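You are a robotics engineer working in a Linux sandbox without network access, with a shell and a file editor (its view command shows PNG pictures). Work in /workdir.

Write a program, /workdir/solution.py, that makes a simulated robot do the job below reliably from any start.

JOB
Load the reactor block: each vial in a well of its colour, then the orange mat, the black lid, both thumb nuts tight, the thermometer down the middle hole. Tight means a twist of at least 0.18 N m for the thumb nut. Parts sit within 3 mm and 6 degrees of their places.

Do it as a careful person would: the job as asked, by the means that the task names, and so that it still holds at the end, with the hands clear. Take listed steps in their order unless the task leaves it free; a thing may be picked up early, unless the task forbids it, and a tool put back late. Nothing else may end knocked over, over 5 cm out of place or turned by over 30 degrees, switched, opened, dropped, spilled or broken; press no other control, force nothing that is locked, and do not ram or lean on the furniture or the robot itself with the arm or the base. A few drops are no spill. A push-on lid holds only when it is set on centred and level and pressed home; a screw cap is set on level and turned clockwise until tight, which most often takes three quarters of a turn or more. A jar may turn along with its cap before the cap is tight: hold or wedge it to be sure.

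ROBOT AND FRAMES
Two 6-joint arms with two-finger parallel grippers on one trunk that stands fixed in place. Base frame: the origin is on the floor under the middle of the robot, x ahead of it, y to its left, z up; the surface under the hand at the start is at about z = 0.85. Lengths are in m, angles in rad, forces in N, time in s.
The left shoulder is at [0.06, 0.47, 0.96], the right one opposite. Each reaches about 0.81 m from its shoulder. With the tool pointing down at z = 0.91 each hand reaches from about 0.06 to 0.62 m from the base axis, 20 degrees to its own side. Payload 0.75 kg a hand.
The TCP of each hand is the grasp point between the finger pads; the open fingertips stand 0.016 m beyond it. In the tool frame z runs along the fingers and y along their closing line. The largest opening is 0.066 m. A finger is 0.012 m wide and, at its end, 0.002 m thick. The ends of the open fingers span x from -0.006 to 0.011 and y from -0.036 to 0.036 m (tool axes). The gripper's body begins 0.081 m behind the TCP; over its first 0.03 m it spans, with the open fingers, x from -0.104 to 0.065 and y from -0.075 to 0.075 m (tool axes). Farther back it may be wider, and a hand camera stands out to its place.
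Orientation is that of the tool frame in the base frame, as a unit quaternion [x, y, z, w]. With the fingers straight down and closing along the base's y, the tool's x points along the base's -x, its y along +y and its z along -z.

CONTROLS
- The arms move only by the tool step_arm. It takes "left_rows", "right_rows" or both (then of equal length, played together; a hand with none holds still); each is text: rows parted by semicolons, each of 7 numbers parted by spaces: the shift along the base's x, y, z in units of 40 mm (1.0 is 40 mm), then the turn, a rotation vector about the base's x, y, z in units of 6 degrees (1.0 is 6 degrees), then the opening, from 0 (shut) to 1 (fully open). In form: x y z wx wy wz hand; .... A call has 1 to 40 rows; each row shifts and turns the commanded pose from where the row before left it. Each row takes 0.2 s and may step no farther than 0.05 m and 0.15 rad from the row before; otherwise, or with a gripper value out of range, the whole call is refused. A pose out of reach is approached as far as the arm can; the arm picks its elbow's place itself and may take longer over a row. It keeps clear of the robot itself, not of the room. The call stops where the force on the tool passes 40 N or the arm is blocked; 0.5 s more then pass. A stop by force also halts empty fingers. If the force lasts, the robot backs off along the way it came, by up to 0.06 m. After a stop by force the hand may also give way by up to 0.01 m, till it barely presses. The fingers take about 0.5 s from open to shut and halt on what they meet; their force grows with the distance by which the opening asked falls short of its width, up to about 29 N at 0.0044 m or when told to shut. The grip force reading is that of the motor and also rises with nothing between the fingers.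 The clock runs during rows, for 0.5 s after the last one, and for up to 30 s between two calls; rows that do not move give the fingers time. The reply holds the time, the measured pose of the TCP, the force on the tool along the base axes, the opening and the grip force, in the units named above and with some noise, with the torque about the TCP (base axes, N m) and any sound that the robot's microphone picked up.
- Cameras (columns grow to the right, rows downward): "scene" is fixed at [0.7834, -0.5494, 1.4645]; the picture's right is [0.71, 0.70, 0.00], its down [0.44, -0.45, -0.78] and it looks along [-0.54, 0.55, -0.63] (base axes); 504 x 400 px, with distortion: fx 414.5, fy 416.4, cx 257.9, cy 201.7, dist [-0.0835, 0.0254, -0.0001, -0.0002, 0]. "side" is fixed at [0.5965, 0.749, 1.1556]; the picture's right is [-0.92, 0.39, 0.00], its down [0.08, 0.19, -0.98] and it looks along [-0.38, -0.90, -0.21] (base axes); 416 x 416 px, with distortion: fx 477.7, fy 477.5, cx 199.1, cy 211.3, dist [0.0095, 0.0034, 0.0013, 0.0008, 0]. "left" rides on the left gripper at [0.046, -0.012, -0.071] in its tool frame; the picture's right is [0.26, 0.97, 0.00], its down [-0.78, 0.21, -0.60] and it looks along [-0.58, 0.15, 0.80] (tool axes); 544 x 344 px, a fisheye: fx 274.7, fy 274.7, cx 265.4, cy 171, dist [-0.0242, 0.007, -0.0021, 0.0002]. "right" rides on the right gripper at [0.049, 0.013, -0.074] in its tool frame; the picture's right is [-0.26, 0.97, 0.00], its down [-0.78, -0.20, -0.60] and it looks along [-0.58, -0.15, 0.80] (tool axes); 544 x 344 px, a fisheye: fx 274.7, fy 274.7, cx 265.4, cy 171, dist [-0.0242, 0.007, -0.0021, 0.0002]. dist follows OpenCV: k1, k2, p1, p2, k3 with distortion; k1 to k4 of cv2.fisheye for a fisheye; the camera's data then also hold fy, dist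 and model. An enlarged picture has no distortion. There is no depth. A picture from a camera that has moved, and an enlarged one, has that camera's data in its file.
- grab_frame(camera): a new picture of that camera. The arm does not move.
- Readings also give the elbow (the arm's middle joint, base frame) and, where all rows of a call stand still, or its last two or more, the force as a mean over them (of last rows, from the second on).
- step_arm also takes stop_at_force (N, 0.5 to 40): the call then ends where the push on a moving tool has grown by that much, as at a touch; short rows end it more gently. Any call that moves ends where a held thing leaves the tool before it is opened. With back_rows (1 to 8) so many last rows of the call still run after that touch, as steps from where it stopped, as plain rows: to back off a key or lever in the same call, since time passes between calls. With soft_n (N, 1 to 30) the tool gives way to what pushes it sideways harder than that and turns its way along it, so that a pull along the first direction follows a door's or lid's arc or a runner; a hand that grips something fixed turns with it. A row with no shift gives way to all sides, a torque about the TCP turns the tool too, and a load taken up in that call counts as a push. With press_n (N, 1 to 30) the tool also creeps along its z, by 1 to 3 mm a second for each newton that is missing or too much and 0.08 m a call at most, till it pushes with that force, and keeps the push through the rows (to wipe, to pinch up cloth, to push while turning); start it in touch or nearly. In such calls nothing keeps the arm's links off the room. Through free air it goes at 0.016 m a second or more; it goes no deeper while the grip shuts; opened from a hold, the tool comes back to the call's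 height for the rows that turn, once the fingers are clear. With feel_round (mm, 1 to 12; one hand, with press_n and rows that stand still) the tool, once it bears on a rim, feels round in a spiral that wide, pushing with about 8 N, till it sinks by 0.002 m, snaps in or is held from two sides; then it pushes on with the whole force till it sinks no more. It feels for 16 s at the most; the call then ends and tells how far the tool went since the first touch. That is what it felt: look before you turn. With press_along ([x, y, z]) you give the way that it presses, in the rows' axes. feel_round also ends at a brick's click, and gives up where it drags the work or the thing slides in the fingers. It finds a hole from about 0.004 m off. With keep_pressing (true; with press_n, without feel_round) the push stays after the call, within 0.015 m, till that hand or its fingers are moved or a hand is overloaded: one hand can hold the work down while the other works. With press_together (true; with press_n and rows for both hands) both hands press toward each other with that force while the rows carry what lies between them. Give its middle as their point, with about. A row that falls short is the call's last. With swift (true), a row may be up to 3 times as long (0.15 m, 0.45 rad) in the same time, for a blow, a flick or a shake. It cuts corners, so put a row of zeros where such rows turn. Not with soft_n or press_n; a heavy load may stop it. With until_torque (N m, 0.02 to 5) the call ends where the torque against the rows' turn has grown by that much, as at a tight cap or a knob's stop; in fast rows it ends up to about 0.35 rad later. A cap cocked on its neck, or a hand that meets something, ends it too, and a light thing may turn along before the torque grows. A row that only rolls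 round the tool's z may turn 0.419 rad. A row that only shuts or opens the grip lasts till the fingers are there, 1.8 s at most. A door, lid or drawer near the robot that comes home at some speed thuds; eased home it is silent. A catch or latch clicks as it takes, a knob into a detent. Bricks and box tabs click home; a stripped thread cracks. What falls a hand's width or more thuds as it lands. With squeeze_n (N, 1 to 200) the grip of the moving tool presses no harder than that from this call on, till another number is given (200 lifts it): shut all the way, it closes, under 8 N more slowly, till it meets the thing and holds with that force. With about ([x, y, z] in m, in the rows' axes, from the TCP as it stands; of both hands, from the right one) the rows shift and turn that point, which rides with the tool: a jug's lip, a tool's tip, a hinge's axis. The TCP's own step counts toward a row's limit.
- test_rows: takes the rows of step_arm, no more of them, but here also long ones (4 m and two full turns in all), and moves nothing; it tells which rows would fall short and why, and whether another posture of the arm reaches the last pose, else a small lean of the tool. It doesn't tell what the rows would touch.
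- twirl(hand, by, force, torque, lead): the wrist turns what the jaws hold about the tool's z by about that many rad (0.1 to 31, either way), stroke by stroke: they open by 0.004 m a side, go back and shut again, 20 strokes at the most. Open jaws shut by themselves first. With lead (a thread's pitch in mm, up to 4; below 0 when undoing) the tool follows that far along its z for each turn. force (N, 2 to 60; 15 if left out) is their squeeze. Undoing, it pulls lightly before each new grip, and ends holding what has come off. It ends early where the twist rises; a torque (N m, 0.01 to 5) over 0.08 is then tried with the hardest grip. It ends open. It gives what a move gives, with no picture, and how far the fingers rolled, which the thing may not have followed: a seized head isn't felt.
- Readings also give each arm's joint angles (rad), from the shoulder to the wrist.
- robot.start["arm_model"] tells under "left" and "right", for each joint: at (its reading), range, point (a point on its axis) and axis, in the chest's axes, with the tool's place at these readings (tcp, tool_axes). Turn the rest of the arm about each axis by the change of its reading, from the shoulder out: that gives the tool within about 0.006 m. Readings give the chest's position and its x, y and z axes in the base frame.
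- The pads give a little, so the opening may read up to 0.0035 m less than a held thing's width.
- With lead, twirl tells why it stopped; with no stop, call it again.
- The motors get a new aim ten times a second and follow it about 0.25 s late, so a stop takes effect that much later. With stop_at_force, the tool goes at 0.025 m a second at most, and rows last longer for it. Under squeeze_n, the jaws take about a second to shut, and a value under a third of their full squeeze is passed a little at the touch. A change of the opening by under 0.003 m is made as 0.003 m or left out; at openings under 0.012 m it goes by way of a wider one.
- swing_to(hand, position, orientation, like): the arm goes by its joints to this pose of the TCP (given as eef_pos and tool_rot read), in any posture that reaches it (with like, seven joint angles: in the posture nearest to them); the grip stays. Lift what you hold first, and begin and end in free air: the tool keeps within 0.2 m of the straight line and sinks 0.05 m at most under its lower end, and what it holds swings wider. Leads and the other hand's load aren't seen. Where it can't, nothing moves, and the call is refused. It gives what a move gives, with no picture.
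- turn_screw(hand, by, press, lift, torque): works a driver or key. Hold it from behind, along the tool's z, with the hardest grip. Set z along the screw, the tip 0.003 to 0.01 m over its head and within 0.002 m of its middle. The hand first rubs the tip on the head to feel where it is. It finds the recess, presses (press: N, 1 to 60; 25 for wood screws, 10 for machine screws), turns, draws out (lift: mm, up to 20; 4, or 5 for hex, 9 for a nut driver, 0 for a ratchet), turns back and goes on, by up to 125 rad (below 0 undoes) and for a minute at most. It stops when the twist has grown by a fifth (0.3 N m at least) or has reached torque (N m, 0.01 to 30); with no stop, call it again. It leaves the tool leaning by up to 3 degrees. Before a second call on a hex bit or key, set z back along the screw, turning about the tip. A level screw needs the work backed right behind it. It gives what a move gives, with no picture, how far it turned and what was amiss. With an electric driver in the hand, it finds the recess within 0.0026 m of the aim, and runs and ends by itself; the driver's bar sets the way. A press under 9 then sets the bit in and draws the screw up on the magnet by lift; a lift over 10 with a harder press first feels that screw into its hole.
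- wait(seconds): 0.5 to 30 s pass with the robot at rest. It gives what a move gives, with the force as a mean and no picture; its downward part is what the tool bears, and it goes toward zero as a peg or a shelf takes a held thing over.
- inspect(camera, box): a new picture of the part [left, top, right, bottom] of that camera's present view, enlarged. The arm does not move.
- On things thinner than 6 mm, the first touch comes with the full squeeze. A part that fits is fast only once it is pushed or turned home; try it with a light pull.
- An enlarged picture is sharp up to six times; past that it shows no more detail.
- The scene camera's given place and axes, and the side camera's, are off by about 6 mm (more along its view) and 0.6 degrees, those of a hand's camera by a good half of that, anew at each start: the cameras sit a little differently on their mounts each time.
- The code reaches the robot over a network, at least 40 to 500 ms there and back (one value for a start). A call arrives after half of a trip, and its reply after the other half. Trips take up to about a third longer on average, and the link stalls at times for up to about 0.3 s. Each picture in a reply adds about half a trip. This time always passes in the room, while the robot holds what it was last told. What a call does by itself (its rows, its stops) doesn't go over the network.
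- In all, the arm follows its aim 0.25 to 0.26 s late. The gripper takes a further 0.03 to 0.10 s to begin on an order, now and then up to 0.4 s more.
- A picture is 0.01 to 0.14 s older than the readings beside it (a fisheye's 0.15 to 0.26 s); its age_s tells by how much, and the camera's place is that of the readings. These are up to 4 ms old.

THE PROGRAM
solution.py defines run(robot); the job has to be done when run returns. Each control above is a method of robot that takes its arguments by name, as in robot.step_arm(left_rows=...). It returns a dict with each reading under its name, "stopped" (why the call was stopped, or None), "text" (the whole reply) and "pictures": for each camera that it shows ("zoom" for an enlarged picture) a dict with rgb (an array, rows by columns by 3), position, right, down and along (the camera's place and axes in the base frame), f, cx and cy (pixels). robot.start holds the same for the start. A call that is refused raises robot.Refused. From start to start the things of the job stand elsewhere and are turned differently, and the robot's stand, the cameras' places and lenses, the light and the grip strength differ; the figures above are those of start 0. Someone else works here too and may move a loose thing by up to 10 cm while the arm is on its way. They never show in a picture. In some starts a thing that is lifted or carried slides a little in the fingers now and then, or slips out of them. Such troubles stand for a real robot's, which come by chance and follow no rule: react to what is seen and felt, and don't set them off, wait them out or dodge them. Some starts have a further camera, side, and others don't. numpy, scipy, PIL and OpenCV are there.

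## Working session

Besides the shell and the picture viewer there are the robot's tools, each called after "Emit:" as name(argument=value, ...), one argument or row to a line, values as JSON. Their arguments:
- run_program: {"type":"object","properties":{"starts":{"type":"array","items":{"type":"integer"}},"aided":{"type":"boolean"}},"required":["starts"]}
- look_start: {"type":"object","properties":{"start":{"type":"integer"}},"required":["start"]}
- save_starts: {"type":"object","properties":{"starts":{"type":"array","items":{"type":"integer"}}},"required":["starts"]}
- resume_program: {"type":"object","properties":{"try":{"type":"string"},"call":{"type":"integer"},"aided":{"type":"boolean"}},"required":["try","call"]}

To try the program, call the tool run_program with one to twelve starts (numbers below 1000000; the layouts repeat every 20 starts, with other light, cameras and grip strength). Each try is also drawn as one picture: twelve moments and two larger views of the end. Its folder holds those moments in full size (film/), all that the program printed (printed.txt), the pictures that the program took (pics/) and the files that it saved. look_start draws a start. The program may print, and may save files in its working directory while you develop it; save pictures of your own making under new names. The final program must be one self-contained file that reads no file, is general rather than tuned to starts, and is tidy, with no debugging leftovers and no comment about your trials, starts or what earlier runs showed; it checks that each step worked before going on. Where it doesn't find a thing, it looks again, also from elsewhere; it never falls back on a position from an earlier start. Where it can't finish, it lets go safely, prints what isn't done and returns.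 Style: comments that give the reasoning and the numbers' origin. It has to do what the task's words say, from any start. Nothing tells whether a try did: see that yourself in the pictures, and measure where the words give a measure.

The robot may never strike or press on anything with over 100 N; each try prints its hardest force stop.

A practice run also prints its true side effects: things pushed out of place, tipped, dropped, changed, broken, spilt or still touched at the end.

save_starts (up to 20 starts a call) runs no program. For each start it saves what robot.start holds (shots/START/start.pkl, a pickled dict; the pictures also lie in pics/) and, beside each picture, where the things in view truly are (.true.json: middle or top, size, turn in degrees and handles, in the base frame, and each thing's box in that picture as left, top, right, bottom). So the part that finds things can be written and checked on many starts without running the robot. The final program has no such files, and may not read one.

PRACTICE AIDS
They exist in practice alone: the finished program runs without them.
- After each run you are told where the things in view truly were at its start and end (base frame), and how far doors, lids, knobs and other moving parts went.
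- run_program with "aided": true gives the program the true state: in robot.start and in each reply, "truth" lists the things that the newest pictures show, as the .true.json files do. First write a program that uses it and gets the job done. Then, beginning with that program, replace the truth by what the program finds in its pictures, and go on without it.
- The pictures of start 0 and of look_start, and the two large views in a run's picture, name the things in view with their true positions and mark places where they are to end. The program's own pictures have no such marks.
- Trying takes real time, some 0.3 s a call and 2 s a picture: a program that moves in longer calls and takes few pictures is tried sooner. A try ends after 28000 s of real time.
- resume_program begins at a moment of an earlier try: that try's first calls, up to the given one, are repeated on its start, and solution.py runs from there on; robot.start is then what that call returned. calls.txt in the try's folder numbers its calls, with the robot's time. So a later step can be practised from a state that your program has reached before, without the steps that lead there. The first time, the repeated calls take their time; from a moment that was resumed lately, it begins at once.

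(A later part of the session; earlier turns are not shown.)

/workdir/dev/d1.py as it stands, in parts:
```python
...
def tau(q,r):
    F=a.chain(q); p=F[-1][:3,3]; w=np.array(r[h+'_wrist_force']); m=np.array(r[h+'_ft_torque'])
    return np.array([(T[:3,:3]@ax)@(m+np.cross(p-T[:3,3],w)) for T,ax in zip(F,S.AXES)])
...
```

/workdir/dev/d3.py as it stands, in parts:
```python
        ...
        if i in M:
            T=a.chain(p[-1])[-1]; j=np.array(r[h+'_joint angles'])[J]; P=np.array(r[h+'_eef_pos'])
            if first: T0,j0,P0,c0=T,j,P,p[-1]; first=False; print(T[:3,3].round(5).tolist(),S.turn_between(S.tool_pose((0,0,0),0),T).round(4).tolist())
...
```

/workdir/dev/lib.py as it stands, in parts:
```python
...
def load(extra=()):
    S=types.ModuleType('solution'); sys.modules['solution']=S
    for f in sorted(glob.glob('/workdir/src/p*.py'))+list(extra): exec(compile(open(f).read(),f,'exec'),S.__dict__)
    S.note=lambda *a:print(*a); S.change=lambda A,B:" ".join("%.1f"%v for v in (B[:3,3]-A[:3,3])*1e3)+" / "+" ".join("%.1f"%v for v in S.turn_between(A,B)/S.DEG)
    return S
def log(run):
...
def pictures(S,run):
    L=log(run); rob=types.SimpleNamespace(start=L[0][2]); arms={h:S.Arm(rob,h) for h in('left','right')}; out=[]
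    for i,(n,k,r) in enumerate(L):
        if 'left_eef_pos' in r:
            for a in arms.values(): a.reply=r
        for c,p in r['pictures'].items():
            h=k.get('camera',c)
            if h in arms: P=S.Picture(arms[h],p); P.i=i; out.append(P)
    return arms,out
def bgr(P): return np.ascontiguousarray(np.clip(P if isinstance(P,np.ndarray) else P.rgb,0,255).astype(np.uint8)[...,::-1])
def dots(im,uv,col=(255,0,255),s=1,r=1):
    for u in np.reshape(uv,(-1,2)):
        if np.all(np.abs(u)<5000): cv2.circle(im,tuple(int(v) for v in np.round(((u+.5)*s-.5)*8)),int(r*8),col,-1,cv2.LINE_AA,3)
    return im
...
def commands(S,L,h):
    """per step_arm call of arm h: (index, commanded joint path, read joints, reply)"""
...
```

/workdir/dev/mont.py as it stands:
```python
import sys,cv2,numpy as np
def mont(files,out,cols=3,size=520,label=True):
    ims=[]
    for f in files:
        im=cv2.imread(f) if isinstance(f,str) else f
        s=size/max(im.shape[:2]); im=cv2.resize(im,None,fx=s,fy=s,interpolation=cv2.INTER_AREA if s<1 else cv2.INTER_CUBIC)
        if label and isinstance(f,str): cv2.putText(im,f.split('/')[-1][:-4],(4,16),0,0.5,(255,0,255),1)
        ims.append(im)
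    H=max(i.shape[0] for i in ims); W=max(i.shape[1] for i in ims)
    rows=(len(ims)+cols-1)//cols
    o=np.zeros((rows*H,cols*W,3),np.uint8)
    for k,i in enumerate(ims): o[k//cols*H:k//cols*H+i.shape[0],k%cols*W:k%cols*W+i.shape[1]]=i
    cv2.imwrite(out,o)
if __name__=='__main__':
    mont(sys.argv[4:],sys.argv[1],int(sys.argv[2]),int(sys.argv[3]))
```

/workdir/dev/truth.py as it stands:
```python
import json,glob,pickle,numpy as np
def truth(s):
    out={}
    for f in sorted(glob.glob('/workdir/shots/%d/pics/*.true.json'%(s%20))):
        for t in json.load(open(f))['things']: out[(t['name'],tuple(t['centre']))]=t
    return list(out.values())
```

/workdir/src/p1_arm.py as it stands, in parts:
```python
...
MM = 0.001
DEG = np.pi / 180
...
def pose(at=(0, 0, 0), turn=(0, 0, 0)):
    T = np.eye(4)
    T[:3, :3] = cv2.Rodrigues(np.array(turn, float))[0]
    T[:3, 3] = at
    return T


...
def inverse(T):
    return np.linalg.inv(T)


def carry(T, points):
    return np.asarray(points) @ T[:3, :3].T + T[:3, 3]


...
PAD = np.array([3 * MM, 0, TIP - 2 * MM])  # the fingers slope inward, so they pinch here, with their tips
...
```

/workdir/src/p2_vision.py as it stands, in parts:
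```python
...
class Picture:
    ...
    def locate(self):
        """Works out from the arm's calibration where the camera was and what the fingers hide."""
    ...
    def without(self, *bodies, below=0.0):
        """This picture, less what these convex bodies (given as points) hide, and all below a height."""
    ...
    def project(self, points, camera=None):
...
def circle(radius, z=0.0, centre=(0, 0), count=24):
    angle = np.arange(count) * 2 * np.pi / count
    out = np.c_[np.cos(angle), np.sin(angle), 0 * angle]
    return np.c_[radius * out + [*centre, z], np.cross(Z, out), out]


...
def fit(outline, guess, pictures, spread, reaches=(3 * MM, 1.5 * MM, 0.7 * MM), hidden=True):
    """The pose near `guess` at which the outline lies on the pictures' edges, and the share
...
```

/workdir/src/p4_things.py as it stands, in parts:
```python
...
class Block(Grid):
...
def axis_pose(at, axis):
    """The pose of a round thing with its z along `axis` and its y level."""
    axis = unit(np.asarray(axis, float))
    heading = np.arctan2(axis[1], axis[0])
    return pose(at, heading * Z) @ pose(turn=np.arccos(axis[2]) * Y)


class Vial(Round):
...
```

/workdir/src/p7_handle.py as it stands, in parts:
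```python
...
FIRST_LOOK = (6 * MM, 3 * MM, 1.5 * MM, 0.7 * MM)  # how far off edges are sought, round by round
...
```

Emit:
run_program(
  starts=[40,46,58,63],
  aided=true,
)

```text
start 40: the program ran to its end; ended at 163 s after 99 calls; force stops 0; side effects: none; picture: runs/014_start40/film.png
truly, at the start (base frame, m): reactor block middle [0.391, -0.184, 0.891], turned -84.0 degrees; red vial middle [0.433, -0.032, 0.872], turned 105.0 degrees; yellow vial middle [0.329, 0.196, 0.872], turned 158.0 degrees; green vial middle [0.268, -0.027, 0.872], turned -74.0 degrees; blue vial middle [0.259, 0.208, 0.872], turned 115.0 degrees; purple vial middle [0.349, -0.034, 0.872], turned -95.0 degrees; blue vial middle [0.301, 0.055, 0.876], turned 138.0 degrees; purple vial middle [0.248, 0.04, 0.872], turned 89.0 degrees; red vial middle [0.283, 0.161, 0.872], turned -157.0 degrees; yellow vial middle [0.258, 0.119, 0.872], turned 40.0 degrees; green vial middle [0.477, 0.232, 0.872], turned 76.0 degrees; seal mat middle [0.504, -0.164, 0.862], turned -85.0 degrees; reactor lid middle [0.275, -0.179, 0.865], turned -80.0 degrees; thermometer middle [0.469, 0.097, 0.904], turned -90.0 degrees; thumb nut middle [0.354, 0.098, 0.876], turned -144.0 degrees; thumb nut middle [0.356, 0.148, 0.858], turned 16.0 degrees
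truly, at the end (base frame, m): reactor block middle [0.391, -0.184, 0.891], turned -84.0 degrees; red vial middle [0.433, -0.032, 0.872], turned 105.0 degrees; yellow vial middle [0.329, 0.196, 0.872], turned 158.0 degrees; green vial middle [0.268, -0.027, 0.872], turned -74.0 degrees; blue vial middle [0.259, 0.208, 0.872], turned 115.0 degrees; purple vial middle [0.403, -0.153, 0.88], turned 1.0 degrees; blue vial middle [0.301, 0.055, 0.876], turned 138.0 degrees; purple vial middle [0.248, 0.04, 0.872], turned 89.0 degrees; red vial middle [0.283, 0.161, 0.872], turned -157.0 degrees; yellow vial middle [0.258, 0.119, 0.872], turned 40.0 degrees; green vial middle [0.477, 0.232, 0.872], turned 76.0 degrees; seal mat middle [0.504, -0.164, 0.862], turned -85.0 degrees; reactor lid middle [0.275, -0.179, 0.865], turned -80.0 degrees; thermometer middle [0.469, 0.097, 0.904], turned -90.0 degrees; thumb nut middle [0.354, 0.098, 0.876], turned -144.0 degrees; thumb nut middle [0.356, 0.148, 0.858], turned 16.0 degrees
n.py", line 1197, in load_vial
    self.confirm(arm, vial, seat, BLOCK_TOP + MM)
    ~~~~~~~~~~~~^^^^^^^^^^^^^^^^^^^^^^^^^^^^^^^^^
  File "solution.py", line 1186, in confirm
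    raise Trouble(f"the {thing.name} doesn't sit in its place")
<run_path>.Trouble: the purple vial doesn't sit in its place

start 46: the program ran to its end; ended at 215 s after 158 calls; force stops 0; side effects: rx vial red1 is still touched; picture: runs/014_start46/film.png
truly, at the start (base frame, m): reactor block middle [0.366, -0.036, 0.891], turned -87.0 degrees; red vial middle [0.465, 0.091, 0.872], turned -174.0 degrees; yellow vial middle [0.297, 0.31, 0.872], turned -36.0 degrees; green vial middle [0.388, 0.109, 0.872], turned 31.0 degrees; blue vial middle [0.342, 0.113, 0.872], turned -160.0 degrees; purple vial middle [0.423, 0.12, 0.872], turned 77.0 degrees; blue vial middle [0.463, 0.301, 0.872], turned 2.0 degrees; purple vial middle [0.247, 0.297, 0.872], turned 72.0 degrees; red vial middle [0.253, 0.167, 0.872], turned 50.0 degrees; yellow vial middle [0.249, 0.213, 0.872], turned 82.0 degrees; green vial middle [0.408, 0.323, 0.872], turned 31.0 degrees; seal mat middle [0.486, -0.043, 0.862], turned -74.0 degrees; reactor lid middle [0.26, -0.017, 0.865], turned -91.0 degrees; thermometer middle [0.469, 0.247, 0.904], turned -90.0 degrees; thumb nut middle [0.264, 0.117, 0.858], turned 21.0 degrees; thumb nut middle [0.352, 0.312, 0.858], turned 144.0 degrees
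truly, at the end (base frame, m): reactor block middle [0.366, -0.036, 0.891], turned -87.0 degrees; red vial middle [0.347, 0.024, 0.917], turned 115.0 degrees; yellow vial middle [0.297, 0.31, 0.872], turned -36.0 degrees; green vial middle [0.388, 0.109, 0.872], turned 31.0 degrees; blue vial middle [0.342, 0.113, 0.872], turned -160.0 degrees; purple vial middle [0.423, 0.12, 0.872], turned 77.0 degrees; blue vial middle [0.463, 0.301, 0.872], turned 2.0 degrees; purple vial middle [0.247, 0.297, 0.872], turned 72.0 degrees; red vial middle [0.253, 0.167, 0.872], turned 50.0 degrees; yellow vial middle [0.249, 0.213, 0.872], turned 82.0 degrees; green vial middle [0.408, 0.323, 0.872], turned 31.0 degrees; seal mat middle [0.486, -0.043, 0.862], turned -74.0 degrees; reactor lid middle [0.26, -0.017, 0.865], turned -91.0 degrees; thermometer middle [0.469, 0.247, 0.904], turned -90.0 degrees; thumb nut middle [0.264, 0.117, 0.858], turned 21.0 degrees; thumb nut middle [0.352, 0.312, 0.858], turned 144.0 degrees
File "solution.py", line 1195, in load_vial
    seat = self.thread(arm, inverse(self.block.pose) @ goal, way, lambda: self.sight_block(arm, goal[:3, 3]))
  File "solution.py", line 1139, in thread
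    raise Trouble(f"the {arm.load.name} doesn't go in")
<run_path>.Trouble: the red vial doesn't go in

start 58: the program ran to its end; ended at 176 s after 92 calls; force stops 0; side effects: none; picture: runs/014_start58/film.png
truly, at the start (base frame, m): reactor block middle [0.49, -0.11, 0.891], turned -90.0 degrees; red vial middle [0.46, 0.203, 0.872], turned -71.0 degrees; yellow vial middle [0.568, 0.192, 0.872], turned -96.0 degrees; green vial middle [0.423, 0.218, 0.872], turned 92.0 degrees; blue vial middle [0.425, 0.024, 0.872], turned -48.0 degrees; purple vial middle [0.347, 0.118, 0.872], turned -8.0 degrees; blue vial middle [0.508, 0.025, 0.872], turned 127.0 degrees; purple vial middle [0.41, 0.251, 0.872], turned -8.0 degrees; red vial middle [0.433, -0.016, 0.872], turned -157.0 degrees; yellow vial middle [0.355, 0.154, 0.872], turned 167.0 degrees; green vial middle [0.373, 0.215, 0.872], turned -45.0 degrees; seal mat middle [0.6, -0.185, 0.862], turned -101.0 degrees; reactor lid middle [0.38, -0.164, 0.865], turned -86.0 degrees; thermometer middle [0.569, 0.147, 0.904], turned -90.0 degrees; thumb nut middle [0.56, 0.011, 0.858], turned 46.0 degrees; thumb nut middle [0.361, 0.015, 0.858], turned -113.0 degrees
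truly, at the end (base frame, m): reactor block middle [0.49, -0.11, 0.891], turned -90.0 degrees; red vial middle [0.46, 0.203, 0.872], turned -71.0 degrees; yellow vial middle [0.568, 0.192, 0.872], turned -96.0 degrees; green vial middle [0.423, 0.218, 0.872], turned 92.0 degrees; blue vial middle [0.425, 0.024, 0.872], turned -48.0 degrees; purple vial middle [0.347, 0.118, 0.872], turned -8.0 degrees; blue vial middle [0.508, 0.025, 0.872], turned 127.0 degrees; purple vial middle [0.41, 0.251, 0.872], turned -8.0 degrees; red vial middle [0.433, -0.016, 0.872], turned -157.0 degrees; yellow vial middle [0.355, 0.154, 0.872], turned 167.0 degrees; green vial middle [0.373, 0.215, 0.872], turned -45.0 degrees; seal mat middle [0.6, -0.185, 0.862], turned -101.0 degrees; reactor lid middle [0.38, -0.164, 0.865], turned -86.0 degrees; thermometer middle [0.569, 0.147, 0.904], turned -90.0 degrees; thumb nut middle [0.56, 0.011, 0.858], turned 46.0 degrees; thumb nut middle [0.361, 0.015, 0.858], turned -113.0 degrees
~~~~^^^^^^^^^^^^^^^^
  File "solution.py", line 1118, in fetch
    self.pick(arm, thing, T)
    ~~~~~~~~~^^^^^^^^^^^^^^^
  File "solution.py", line 1078, in pick
    raise Trouble(f"the fingers met something beside the {thing.name}")
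<run_path>.Trouble: the fingers met something beside the red vial

start 63: the program ran to its end; ended at 171 s after 108 calls; force stops 0; side effects: none; picture: runs/014_start63/film.png
truly, at the start (base frame, m): reactor block middle [0.378, -0.171, 0.891], turned -90.0 degrees; red vial middle [0.479, 0.148, 0.872], turned 160.0 degrees; yellow vial middle [0.379, 0.237, 0.872], turned 109.0 degrees; green vial middle [0.412, -0.034, 0.872], turned -28.0 degrees; blue vial middle [0.259, 0.048, 0.872], turned 127.0 degrees; purple vial middle [0.391, 0.193, 0.872], turned 156.0 degrees; blue vial middle [0.427, 0.055, 0.876], turned 163.0 degrees; purple vial middle [0.353, -0.042, 0.872], turned -80.0 degrees; red vial middle [0.468, -0.041, 0.872], turned 171.0 degrees; yellow vial middle [0.386, 0.154, 0.872], turned 3.0 degrees; green vial middle [0.441, 0.146, 0.872], turned -24.0 degrees; seal mat middle [0.473, -0.173, 0.862], turned -96.0 degrees; reactor lid middle [0.278, -0.155, 0.865], turned -92.0 degrees; thermometer middle [0.469, 0.097, 0.904], turned -90.0 degrees; thumb nut middle [0.269, 0.151, 0.858], turned 95.0 degrees; thumb nut middle [0.325, 0.158, 0.858], turned -33.0 degrees
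truly, at the end (base frame, m): reactor block middle [0.378, -0.171, 0.891], turned -90.0 degrees; red vial middle [0.479, 0.148, 0.872], turned 160.0 degrees; yellow vial middle [0.379, 0.237, 0.872], turned 109.0 degrees; green vial middle [0.412, -0.034, 0.872], turned -28.0 degrees; blue vial middle [0.259, 0.048, 0.872], turned 127.0 degrees; purple vial middle [0.391, 0.193, 0.872], turned 156.0 degrees; blue vial middle [0.427, 0.055, 0.876], turned 163.0 degrees; purple vial middle [0.393, -0.141, 0.88], turned 68.0 degrees; red vial middle [0.468, -0.041, 0.872], turned 171.0 degrees; yellow vial middle [0.386, 0.154, 0.872], turned 3.0 degrees; green vial middle [0.441, 0.146, 0.872], turned -24.0 degrees; seal mat middle [0.473, -0.173, 0.862], turned -96.0 degrees; reactor lid middle [0.278, -0.155, 0.865], turned -92.0 degrees; thermometer middle [0.469, 0.097, 0.904], turned -90.0 degrees; thumb nut middle [0.269, 0.151, 0.858], turned 95.0 degrees; thumb nut middle [0.325, 0.158, 0.858], turned -33.0 degrees
n.py", line 1197, in load_vial
    self.confirm(arm, vial, seat, BLOCK_TOP + MM)
    ~~~~~~~~~~~~^^^^^^^^^^^^^^^^^^^^^^^^^^^^^^^^^
  File "solution.py", line 1186, in confirm
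    raise Trouble(f"the {thing.name} doesn't sit in its place")
<run_path>.Trouble: the purple vial doesn't sit in its place
```

```bash
cd /workdir; for s in 40 46 58 63; do echo == $s; grep -E '^[0-9]+ [0-9]+ ' runs/014_start$s/notes.txt | cut -c1-110 | head -64; done
```

```text
== 40
67 94 cal [[9, 7], [6, 7]] [0.3  0.3  0.37] 0.18
67 94 CHECKPOINT survey
67 94 route purple vial right to goal cost 4.2 0.1 0.1 lean [0, 0]
72 122 check purple vial 0.8 0.2 -0.3 -1.7 / -0.7 0.3 0.0
73 124   aim 0 [[0.9, 2.0], [0.9, 2.0]] 16.9 q3 1.13
74 126   aim 1 [[-0.3, -0.3], [-0.3, -0.6]] 17.0 q3 1.13
76 129 grip purple vial 0.0143 17.0 -0.5 0.1 0.5 / 0.2 0.1 -0.0
79 132 load purple vial 0.97 -0.0 -1.4 -0.5 / 1.1 0.5 0.0 pad [ 0.2  0.5 37.1]
84 142 load purple vial 1.0 0.1 0.3 -0.2 / -0.4 0.1 0.0 pad [ 0.1  0.5 36.9]
86 143 block 0.96 -0.4 0.5 0.6 / -0.0 -0.3 0.1
87 144   aim 0 [[1.3, 1.8]] 6.4 q3 1.42
88 146   aim 1 [[-0.6, -1.3]] 6.7 q3 1.42
89 148   aim 2 [[0.5, 0.7]] 7.0 q3 1.42
90 150   aim 3 [[1.1, -0.5]] 7.2 q3 1.42
91 152   aim 4 [[-0.1, -0.5]] 7.4 q3 1.41
92 154 rim 0 -1.0 0.1 -0.4 -1.0 / -0.6 0.2 0.1
93 156   slide 1 0.3 0.4 -0.3 0.3 / 0.1 -0.1 0.0
94 157   slide 2 0.3 -0.2 -0.6 0.4 / 0.2 -0.2 -0.2
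99 162 check purple vial 0.57 -3.2 0.7 7.2 / 0.6 0.6 0.0
99 162 Traceback (most recent call last):
== 46
69 92 cal [[8, 6], [5, 7]] [0.32 0.37 0.55] 0.22
69 92 CHECKPOINT survey
69 92 route red vial left to goal cost 5.0 0.2 0.7 lean [10, 10]
73 112 check red vial 1.0 0.1 -0.6 1.0 / 0.2 -0.4 -0.0
74 114   aim 0 [[0.0, -0.9], [0.2, -1.1]] 14.8 q3 1.12
75 116   aim 1 [[-0.7, 0.8], [-0.8, 1.0]] 17.2 q3 1.11
76 118   aim 2 [[-0.8, 1.1], [-0.7, 0.9]] 17.0 q3 1.11
77 119   aim 3 [[-0.2, -0.0], [-0.3, 0.1]] 17.8 q3 1.11
79 123 grip red vial 0.0143 18.8 0.0 0.3 0.3 / 0.1 0.4 -0.1
82 126 load red vial 0.97 -0.9 0.7 -0.4 / -0.4 0.1 0.1 pad [-1.   0.6 36.7]
89 135 load red vial 0.97 0.1 0.0 -0.3 / -0.0 -0.2 0.0 pad [-0.8  0.5 36.4]
92 136 block 0.99 -1.5 0.1 2.5 / -0.1 -0.5 0.2
93 138   aim 0 [[0.2, -0.0]] 5.2 q3 1.08
95 141 rim 0 7.7 -0.6 -0.3 7.7 / 0.0 0.2 0.4
98 143 load red vial 0.97 -0.1 -0.0 0.4 / 0.1 0.1 -0.0 pad [-1.   0.6 36.7]
100 144 block 0.99 -1.5 0.3 2.5 / -0.2 -0.4 0.2
101 146   aim 0 [[0.7, 0.4]] 6.6 q3 1.08
102 147   aim 1 [[0.7, -1.5]] 6.8 q3 1.08
103 149   aim 2 [[0.3, 1.5]] 7.8 q3 1.08
104 151   aim 3 [[-0.5, 0.5]] 7.8 q3 1.08
105 153   aim 4 [[-1.1, -0.3]] 7.4 q3 1.08
106 155   aim 5 [[1.3, -1.1]] 8.6 q3 1.08
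107 156   aim 6 [[0.1, 0.2]] 8.3 q3 1.08
109 159 rim 1 6.0 1.7 -0.8 6.0 / 0.0 -0.3 -0.4
113 163 load red vial 1.0 -0.1 0.0 0.0 / -0.0 -0.1 0.0 pad [-1.1  0.6 36.7]
115 163 block 1.0 -1.6 0.3 2.5 / -0.1 -0.5 0.2
116 165   aim 0 [[-0.2, -1.5]] 3.6 q3 1.08
117 167   aim 1 [[-0.4, -1.0]] 4.1 q3 1.08
118 168   aim 2 [[0.3, 1.6]] 4.3 q3 1.08
119 170   aim 3 [[0.6, -0.1]] 4.5 q3 1.09
121 173 rim 2 7.3 0.2 -0.2 7.3 / -0.0 0.0 0.0
124 175 load red vial 0.97 -0.1 -0.1 0.3 / 0.0 0.1 -0.0 pad [-1.2  0.7 37. ]
126 176 block 0.99 -1.4 -0.0 2.7 / -0.1 -0.5 0.3
127 177   aim 0 [[0.9, -0.6]] 6.4 q3 1.09
128 179   aim 1 [[-1.1, 0.2]] 9.9 q3 1.08
129 181   aim 2 [[0.1, 1.4]] 9.3 q3 1.08
130 183   aim 3 [[-1.0, -0.3]] 8.7 q3 1.08
131 185   aim 4 [[0.4, 0.0]] 9.1 q3 1.09
133 187 rim 3 6.6 -0.6 0.1 6.6 / 0.1 0.2 -0.0
137 191 load red vial 0.97 0.1 -0.2 0.2 / 0.5 0.4 -0.1 pad [-1.4  0.8 37.2]
140 192 block 0.97 -1.7 0.2 2.6 / -0.1 -0.5 0.2
141 194   aim 0 [[0.5, -0.5]] 7.2 q3 1.1
142 196   aim 1 [[-0.3, 1.0]] 7.5 q3 1.09
143 197   aim 2 [[0.7, 0.7]] 8.1 q3 1.09
144 199   aim 3 [[-0.3, 0.0]] 8.1 q3 1.1
146 202 rim 4 6.4 0.7 0.1 6.4 / 0.1 -0.1 -0.3
150 205 load red vial 1.0 0.1 0.1 -0.4 / -0.2 -0.2 0.0 pad [-1.2  0.7 36.8]
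152 206 block 1.0 -1.6 0.4 2.6 / -0.1 -0.5 0.2
153 207   aim 0 [[-0.8, -1.3]] 3.2 q3 1.1
154 209   aim 1 [[0.3, -1.0]] 3.9 q3 1.1
155 211   aim 2 [[-0.3, 0.3]] 4.7 q3 1.1
157 213 rim 5 6.9 -0.2 -0.3 9.2 / -0.2 0.1 -0.1
158 215 Traceback (most recent call last):
== 58
80 134 cal [[10, 8], [6, 9]] [0.39 0.39 0.45] 0.19
80 134 CHECKPOINT survey
80 134 route red vial right to goal cost 6.8 0.7 2.1 lean [20, 20]
85 162 check red vial 1.0 1.3 0.4 0.1 / 0.4 0.1 0.0
86 164   aim 0 [[-1.5, 0.1], [-1.3, 0.3]] 13.0 q3 1.17
87 167   aim 1 [[1.1, 0.7], [1.0, 0.6]] 12.3 q3 1.17
88 169   aim 2 [[-0.3, -1.0], [-0.4, -1.1]] 13.6 q3 1.17
92 176 Traceback (most recent call last):
== 63
70 97 cal [[9, 6], [5, 8]] [0.24 0.27 0.33] 0.14
70 97 CHECKPOINT survey
70 97 route purple vial right to goal cost 4.2 0.1 0.1 lean [0, 0]
75 125 check purple vial 0.9 -0.4 -0.8 -1.6 / -0.6 -0.1 0.0
76 126   aim 0 [[-1.0, 0.3], [-1.0, 0.4]] 18.4 q3 1.13
77 128   aim 1 [[-0.2, -0.9], [-0.2, -0.9]] 18.6 q3 1.13
82 135 grip purple vial 0.0143 18.5 1.2 2.0 3.2 / 0.5 -0.0 0.0
85 138 load purple vial 0.97 -0.8 1.4 -1.1 / 0.2 0.6 0.0 pad [-0.6  2.9 39.1]
90 148 load purple vial 1.0 -0.4 0.3 0.8 / -0.4 0.1 0.0 pad [-0.7  3.3 39.9]
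92 149 block 0.99 -0.3 0.2 0.6 / 0.0 -0.0 0.1
93 150   aim 0 [[-0.2, -1.0]] 5.7 q3 1.36
94 152   aim 1 [[-1.4, -0.4]] 5.9 q3 1.36
95 154   aim 2 [[0.8, 0.7]] 6.5 q3 1.36
96 156   aim 3 [[0.4, -0.2]] 6.8 q3 1.36
98 159 rim 0 3.3 -0.1 0.6 3.2 / -0.5 0.3 0.0
99 160   slide 1 -1.4 -0.4 0.6 -1.4 / 0.0 0.0 0.2
101 163   slide 2 2.6 -0.6 0.3 2.7 / 0.1 -0.1 0.2
103 166   slide 3 1.0 -0.5 0.3 1.0 / 0.0 -0.1 -0.2
108 171 check purple vial 0.46 -1.6 -2.5 10.2 / 1.2 0.4 0.0
108 171 Traceback (most recent call last):
```

```bash
cd /workdir/dev; cat > c9.py <<'E'
from lib import *
S=load(); np.set_printoptions(precision=1,suppress=True,linewidth=200)
L=log(sys.argv[1]); h=sys.argv[2]; C=commands(S,L,h); lo,hi=map(int,sys.argv[3:5])
f=lambda v:' '.join('%4.0f'%x for x in v*1e3); J=[0,1,3,4,5,6]
for (i0,p0,q0,r0),(i,p,q,r) in zip(C,C[1:]):
    j=np.array(r[h+'_joint angles'])[J]; j0=np.array(r0[h+'_joint angles'])[J]
    if lo<=i<=hi: print(i,'%2d'%len(p),'| dc',f(p[-1]-p0[-1]),'| dj',f(j-j0),'| c-j',f(p[-1]-j),'| dp',(np.subtract(r[h+'_eef_pos'],r0[h+'_eef_pos'])*1e3),r[h+'_wrist_force'])
E
python3 c9.py 014_start63 right 73 82; echo; python3 c9.py 014_start58 right 83 92; echo;  python3 c9.py 014_start46 left 92 96
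python3 - <<'E'
from lib import *
ims=[]
for run,idx in (('014_start40',[99]),('014_start63',[108]),('014_start46',[89,92,98,100,150,152])):
    L=log(run)
    for i in idx: ims.append(bgr(L[i][2]['pictures']['zoom']['rgb']))
mont(ims,'/workdir/v/a.png',4,400)
E
```

```text
73  5 | dc  -13   -1   90    3 -102  -13 | dj  -18    0  103    3 -100  -14 | c-j   -1  -12   -8   -0  -16    1 | dp [  5.2  -6.6 -30.6] [-4.3, -7.0, -4.9]
74  1 | dc    0    0    0    0    0    0 | dj    0    0    0    0    0    0 | c-j   -1  -12   -8   -0  -16    1 | dp [0.1 0.  0.3] [-2.8, -5.3, -5.4]
76  5 | dc    7    1   72   -7 -112    7 | dj    6    0   64   -9 -106    4 | c-j    0  -12   -0    2  -22    4 | dp [  2.3   4.7 -19.9] [-2.7, -4.2, -3.0]
77  6 | dc   -0    0   -0    5    1    1 | dj    3    0    0    2   -2    5 | c-j   -3  -12   -0    5  -18   -0 | dp [-0.8  1.2  0.2] [1.9, 2.9, 0.6]
78  8 | dc   -0   35   -0   -0    0    0 | dj   -2   30    0    4    2   -2 | c-j   -1   -6   -0    1  -20    2 | dp [ -1.2  -1.  -15.6] [-3.4, -5.7, -1.8]
79  1 | dc   -1   -4   -2    4    2   -2 | dj    0    0    0    1    1   -2 | c-j   -2  -10   -2    4  -19    1 | dp [-0.3 -0.2  0.1] [-4.5, -6.8, -2.5]
80  4 | dc    0    5   -0    0   -0    0 | dj    0    0    0    0   -1    0 | c-j   -2   -5   -2    4  -18    1 | dp [ 0.4  0.3 -0.1] [3.7, 3.6, 0.7]
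81  1 | dc   -0   -5   -0   -0   -2   -0 | dj    0    0   -2   -1    0    0 | c-j   -2  -10   -0    5  -20    1 | dp [0.5 0.2 0.6] [4.9, 6.1, 1.1]
82  2 | dc    0    0    0    0    0    0 | dj    0    0    0    0   -4    0 | c-j   -2  -10   -0    5  -16    1 | dp [0.5 0.4 0. ] [1.5, 3.0, -0.5]

83  5 | dc  -16   18   60    5  -94   -1 | dj  -21   29   44    7  -85   -7 | c-j   -1  -10   -2   -1  -17    9 | dp [ 12.9  -2.2 -27.3] [0.9, 0.9, 0.6]
84  1 | dc    0    0    0    0    0    0 | dj    0    0    0    0    0    0 | c-j   -1  -10   -2   -1  -17    9 | dp [0. 0. 0.] [0.6, 0.3, -0.9]
86  5 | dc    2   -8   99   -0 -127    7 | dj   -2   -1   99    1 -129   12 | c-j    3  -16   -1   -2  -15    3 | dp [  0.3   0.5 -26.1] [9.4, 12.1, -0.2]
87  6 | dc   -0   -0    0    7    4   -8 | dj    0    0    0    7    8  -14 | c-j    3  -16   -1   -2  -19    9 | dp [-2.4 -0.4 -0.6] [-1.6, -3.2, -3.4]
88  6 | dc    0    0   -0   -2   -4    3 | dj    2   -2   -1    0   -8   -2 | c-j    1  -14   -0   -4  -15   14 | dp [1.4 1.6 1.3] [2.9, 3.8, -2.2]
89  6 | dc   -0   23   -0    0    0   -0 | dj   -2   16    1    0    1    0 | c-j    3   -7   -1   -4  -16   14 | dp [-0.9 -1.3 -9. ] [1.9, 2.8, 0.8]
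90  1 | dc    0   -8   -0   -1    5    0 | dj    0    0   -1    0   11    0 | c-j    3  -15   -1   -5  -22   14 | dp [-1.  -1.1 -0.6] [-5.5, -6.9, -5.3]
91  4 | dc   -0    7   -0   -0    0   -0 | dj    0    0    3    0   -5    0 | c-j    3   -9   -4   -5  -17   14 | dp [ 0.  -0.1 -0.6] [-0.2, 1.3, -0.4]
92  1 | dc   -0   -8    5    1   -7   -1 | dj    0    0    0    0    0    0 | c-j    3  -17    2   -4  -24   13 | dp [0.1 0.4 0.3] [0.7, 0.3, -1.2]

93  5 | dc   -9   -7   59    2  -65   -6 | dj    7   -5   58    0  -63    9 | c-j -1900  -28    9 -254  -20 2307 | dp [ -3.4  -2.1 -14.3] [7.0, -12.1, 0.6]
94  7 | dc    0   25   -0   -0    0    0 | dj    0    9    2    2   -4    2 | c-j -1900  -12    7 -256  -16 2305 | dp [-0.4 -0.1 -5.5] [-3.7, 6.5, -0.3]
95  1 | dc   -1  -16    3    1   -4   -2 | dj    1    0    0   -2    0    3 | c-j -1902  -28   10 -253  -20 2300 | dp [-0.1 -0.1  0. ] [5.6, -6.4, -0.9]
96  5 | dc   -0   -6  -23    3   28    2 | dj    0   -9  -18   -1   25   -3 | c-j -1902  -26    4 -249  -17 2305 | dp [-0.4  0.3  9.9] [11.7, -15.7, 0.5]
```

View /workdir/v/a.png

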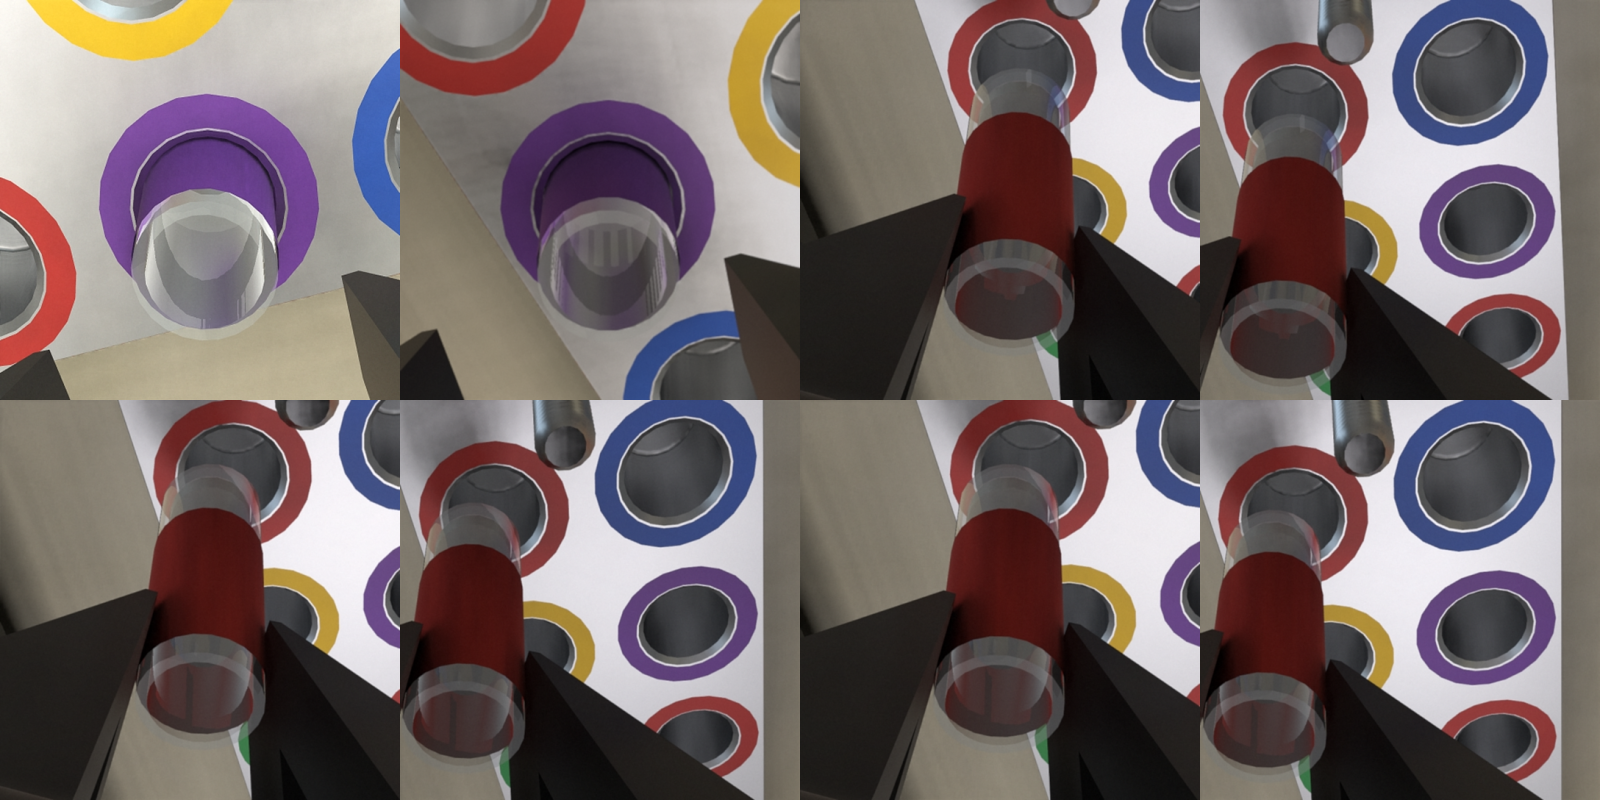

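```bash
cd /workdir/dev; cat >> lib.py <<'E'
def restored(S,run,cp):
    """pictures of a run with the calibration of its checkpoint"""
    st=pickle.load(open('/workdir/runs/%s/cp_%s.pkl'%(run,cp),'rb')); arms,P=pictures(S,run)
    arms['right'].errors,arms['left'].errors=[a['errors'] for a in st['arms']]; P=[p for p in P if p.i>0]
    for p in P: p.locate()
    return st,{p.i:p for p in P}
def drawn(S,p,*items):
    im=bgr(p)
    for (outline,T),col in zip(items,[(255,0,255),(0,255,0),(255,255,0),(0,255,255)]):
        for c,f in outline(S.carry(S.inverse(T),p.eye)):
            if len(c): dots(im,p.project(S.carry(T,c[:,:3])),col,1,1.2)
    return im
E
cat > d6.py <<'E'
from lib import *
S=load(); globals().update({k:v for k,v in vars(S).items() if k not in('log',)})
run='014_start46'; st,D=restored(S,run,'survey'); L=log(run); B=Block(); B.pose,B.colours=st['block'],st['colours']; V=Vial('red'); ims=[]
for i,j in ((89,92),(98,100),(113,115),(124,126),(137,140),(150,152)):
    p,pb=D[i],D[j]; G=axis_pose(carry(p.tool,PAD)-37*MM*Z,Z)
    T,s=fit(V.outline,G,[p],np.r_[[2*MM]*3,3*DEG,3*DEG,1e-4],FIRST_LOOK); T,s=fit(V.outline,T,[p],np.r_[[2*MM]*3,3*DEG,3*DEG,1e-4],FIRST_LOOK)
    Tb,sb=fit(B.outline,B.pose,[pb.without(carry(T,V.hull))],[3*MM]*3+[.5*DEG]*2+[DEG],FIRST_LOOK)
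    tr=L[i][2]['truth']; tv=[t for t in tr if t['name']=='red vial' and t['centre'][2]>.9][0]; tb=[t for t in tr if 'block' in t['name']][0]
    W=pose(np.add(tb['centre'],[0,0,-.0067]),(tb['yaw']+180)*DEG*Z)
    print(i,'est',carry(inverse(Tb)@T,22.5*MM*Z)*1e3,(inverse(Tb)@T)[:2,2]/DEG,'true',carry(inverse(W),tv['centre'])*1e3,tv['tilt'],tv['yaw'],tb['yaw'],np.arctan2(Tb[1,0],Tb[0,0])/DEG,'eye',carry(inverse(Tb),p.eye)*1e3)
    bot=lambda e:[(np.vstack([circle(7.5*MM,0),circle(7.5*MM,45*MM)]),None)]; well=lambda e:[(circle(8.75*MM,0,m[:2]),None) for m in B.marks]
    if i in(89,150): ims+=[drawn(S,p,(V.outline,T),(bot,T)),drawn(S,pb,(B.outline,Tb),(well,Tb))]
mont(ims,'../v/a.png',2,700)
E
python3 d6.py
```

```text
89 est [62.5  13.76 41.99] [ 0.09 -0.15] true [62.75 12.73 41.7 ] 1 114.0 -87.0 92.40024290532259 eye [122.84  -6.16 135.78]
98 est [60.45 18.14 31.81] [-0.02  0.12] true [60.96 16.83 31.7 ] 0 114.0 -87.0 92.40458953926571 eye [121.41  -1.03 126.06]
113 est [60.25 17.31 32.58] [-0.02 -0.25] true [60.91 15.83 32.7 ] 0 114.0 -87.0 92.38492490059436 eye [121.43  -2.04 126.8 ]
124 est [61.38 17.28 30.93] [-0.16 -0.01] true [61.91 15.78 31.7 ] 0 114.0 -87.0 92.41821726344585 eye [122.45  -1.85 125.67]
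137 est [62.29 17.19 28.06] [-0.98 -0.27] true [62.91 15.73 28.7 ] 1 115.0 -87.0 92.36840773918388 eye [122.56  -2.29 123.2 ]
150 est [60.59 17.86 33.17] [ 0.28 -0.08] true [60.96 16.83 33.7 ] 0 115.0 -87.0 92.39644659563247 eye [122.32  -1.14 126.78]
```

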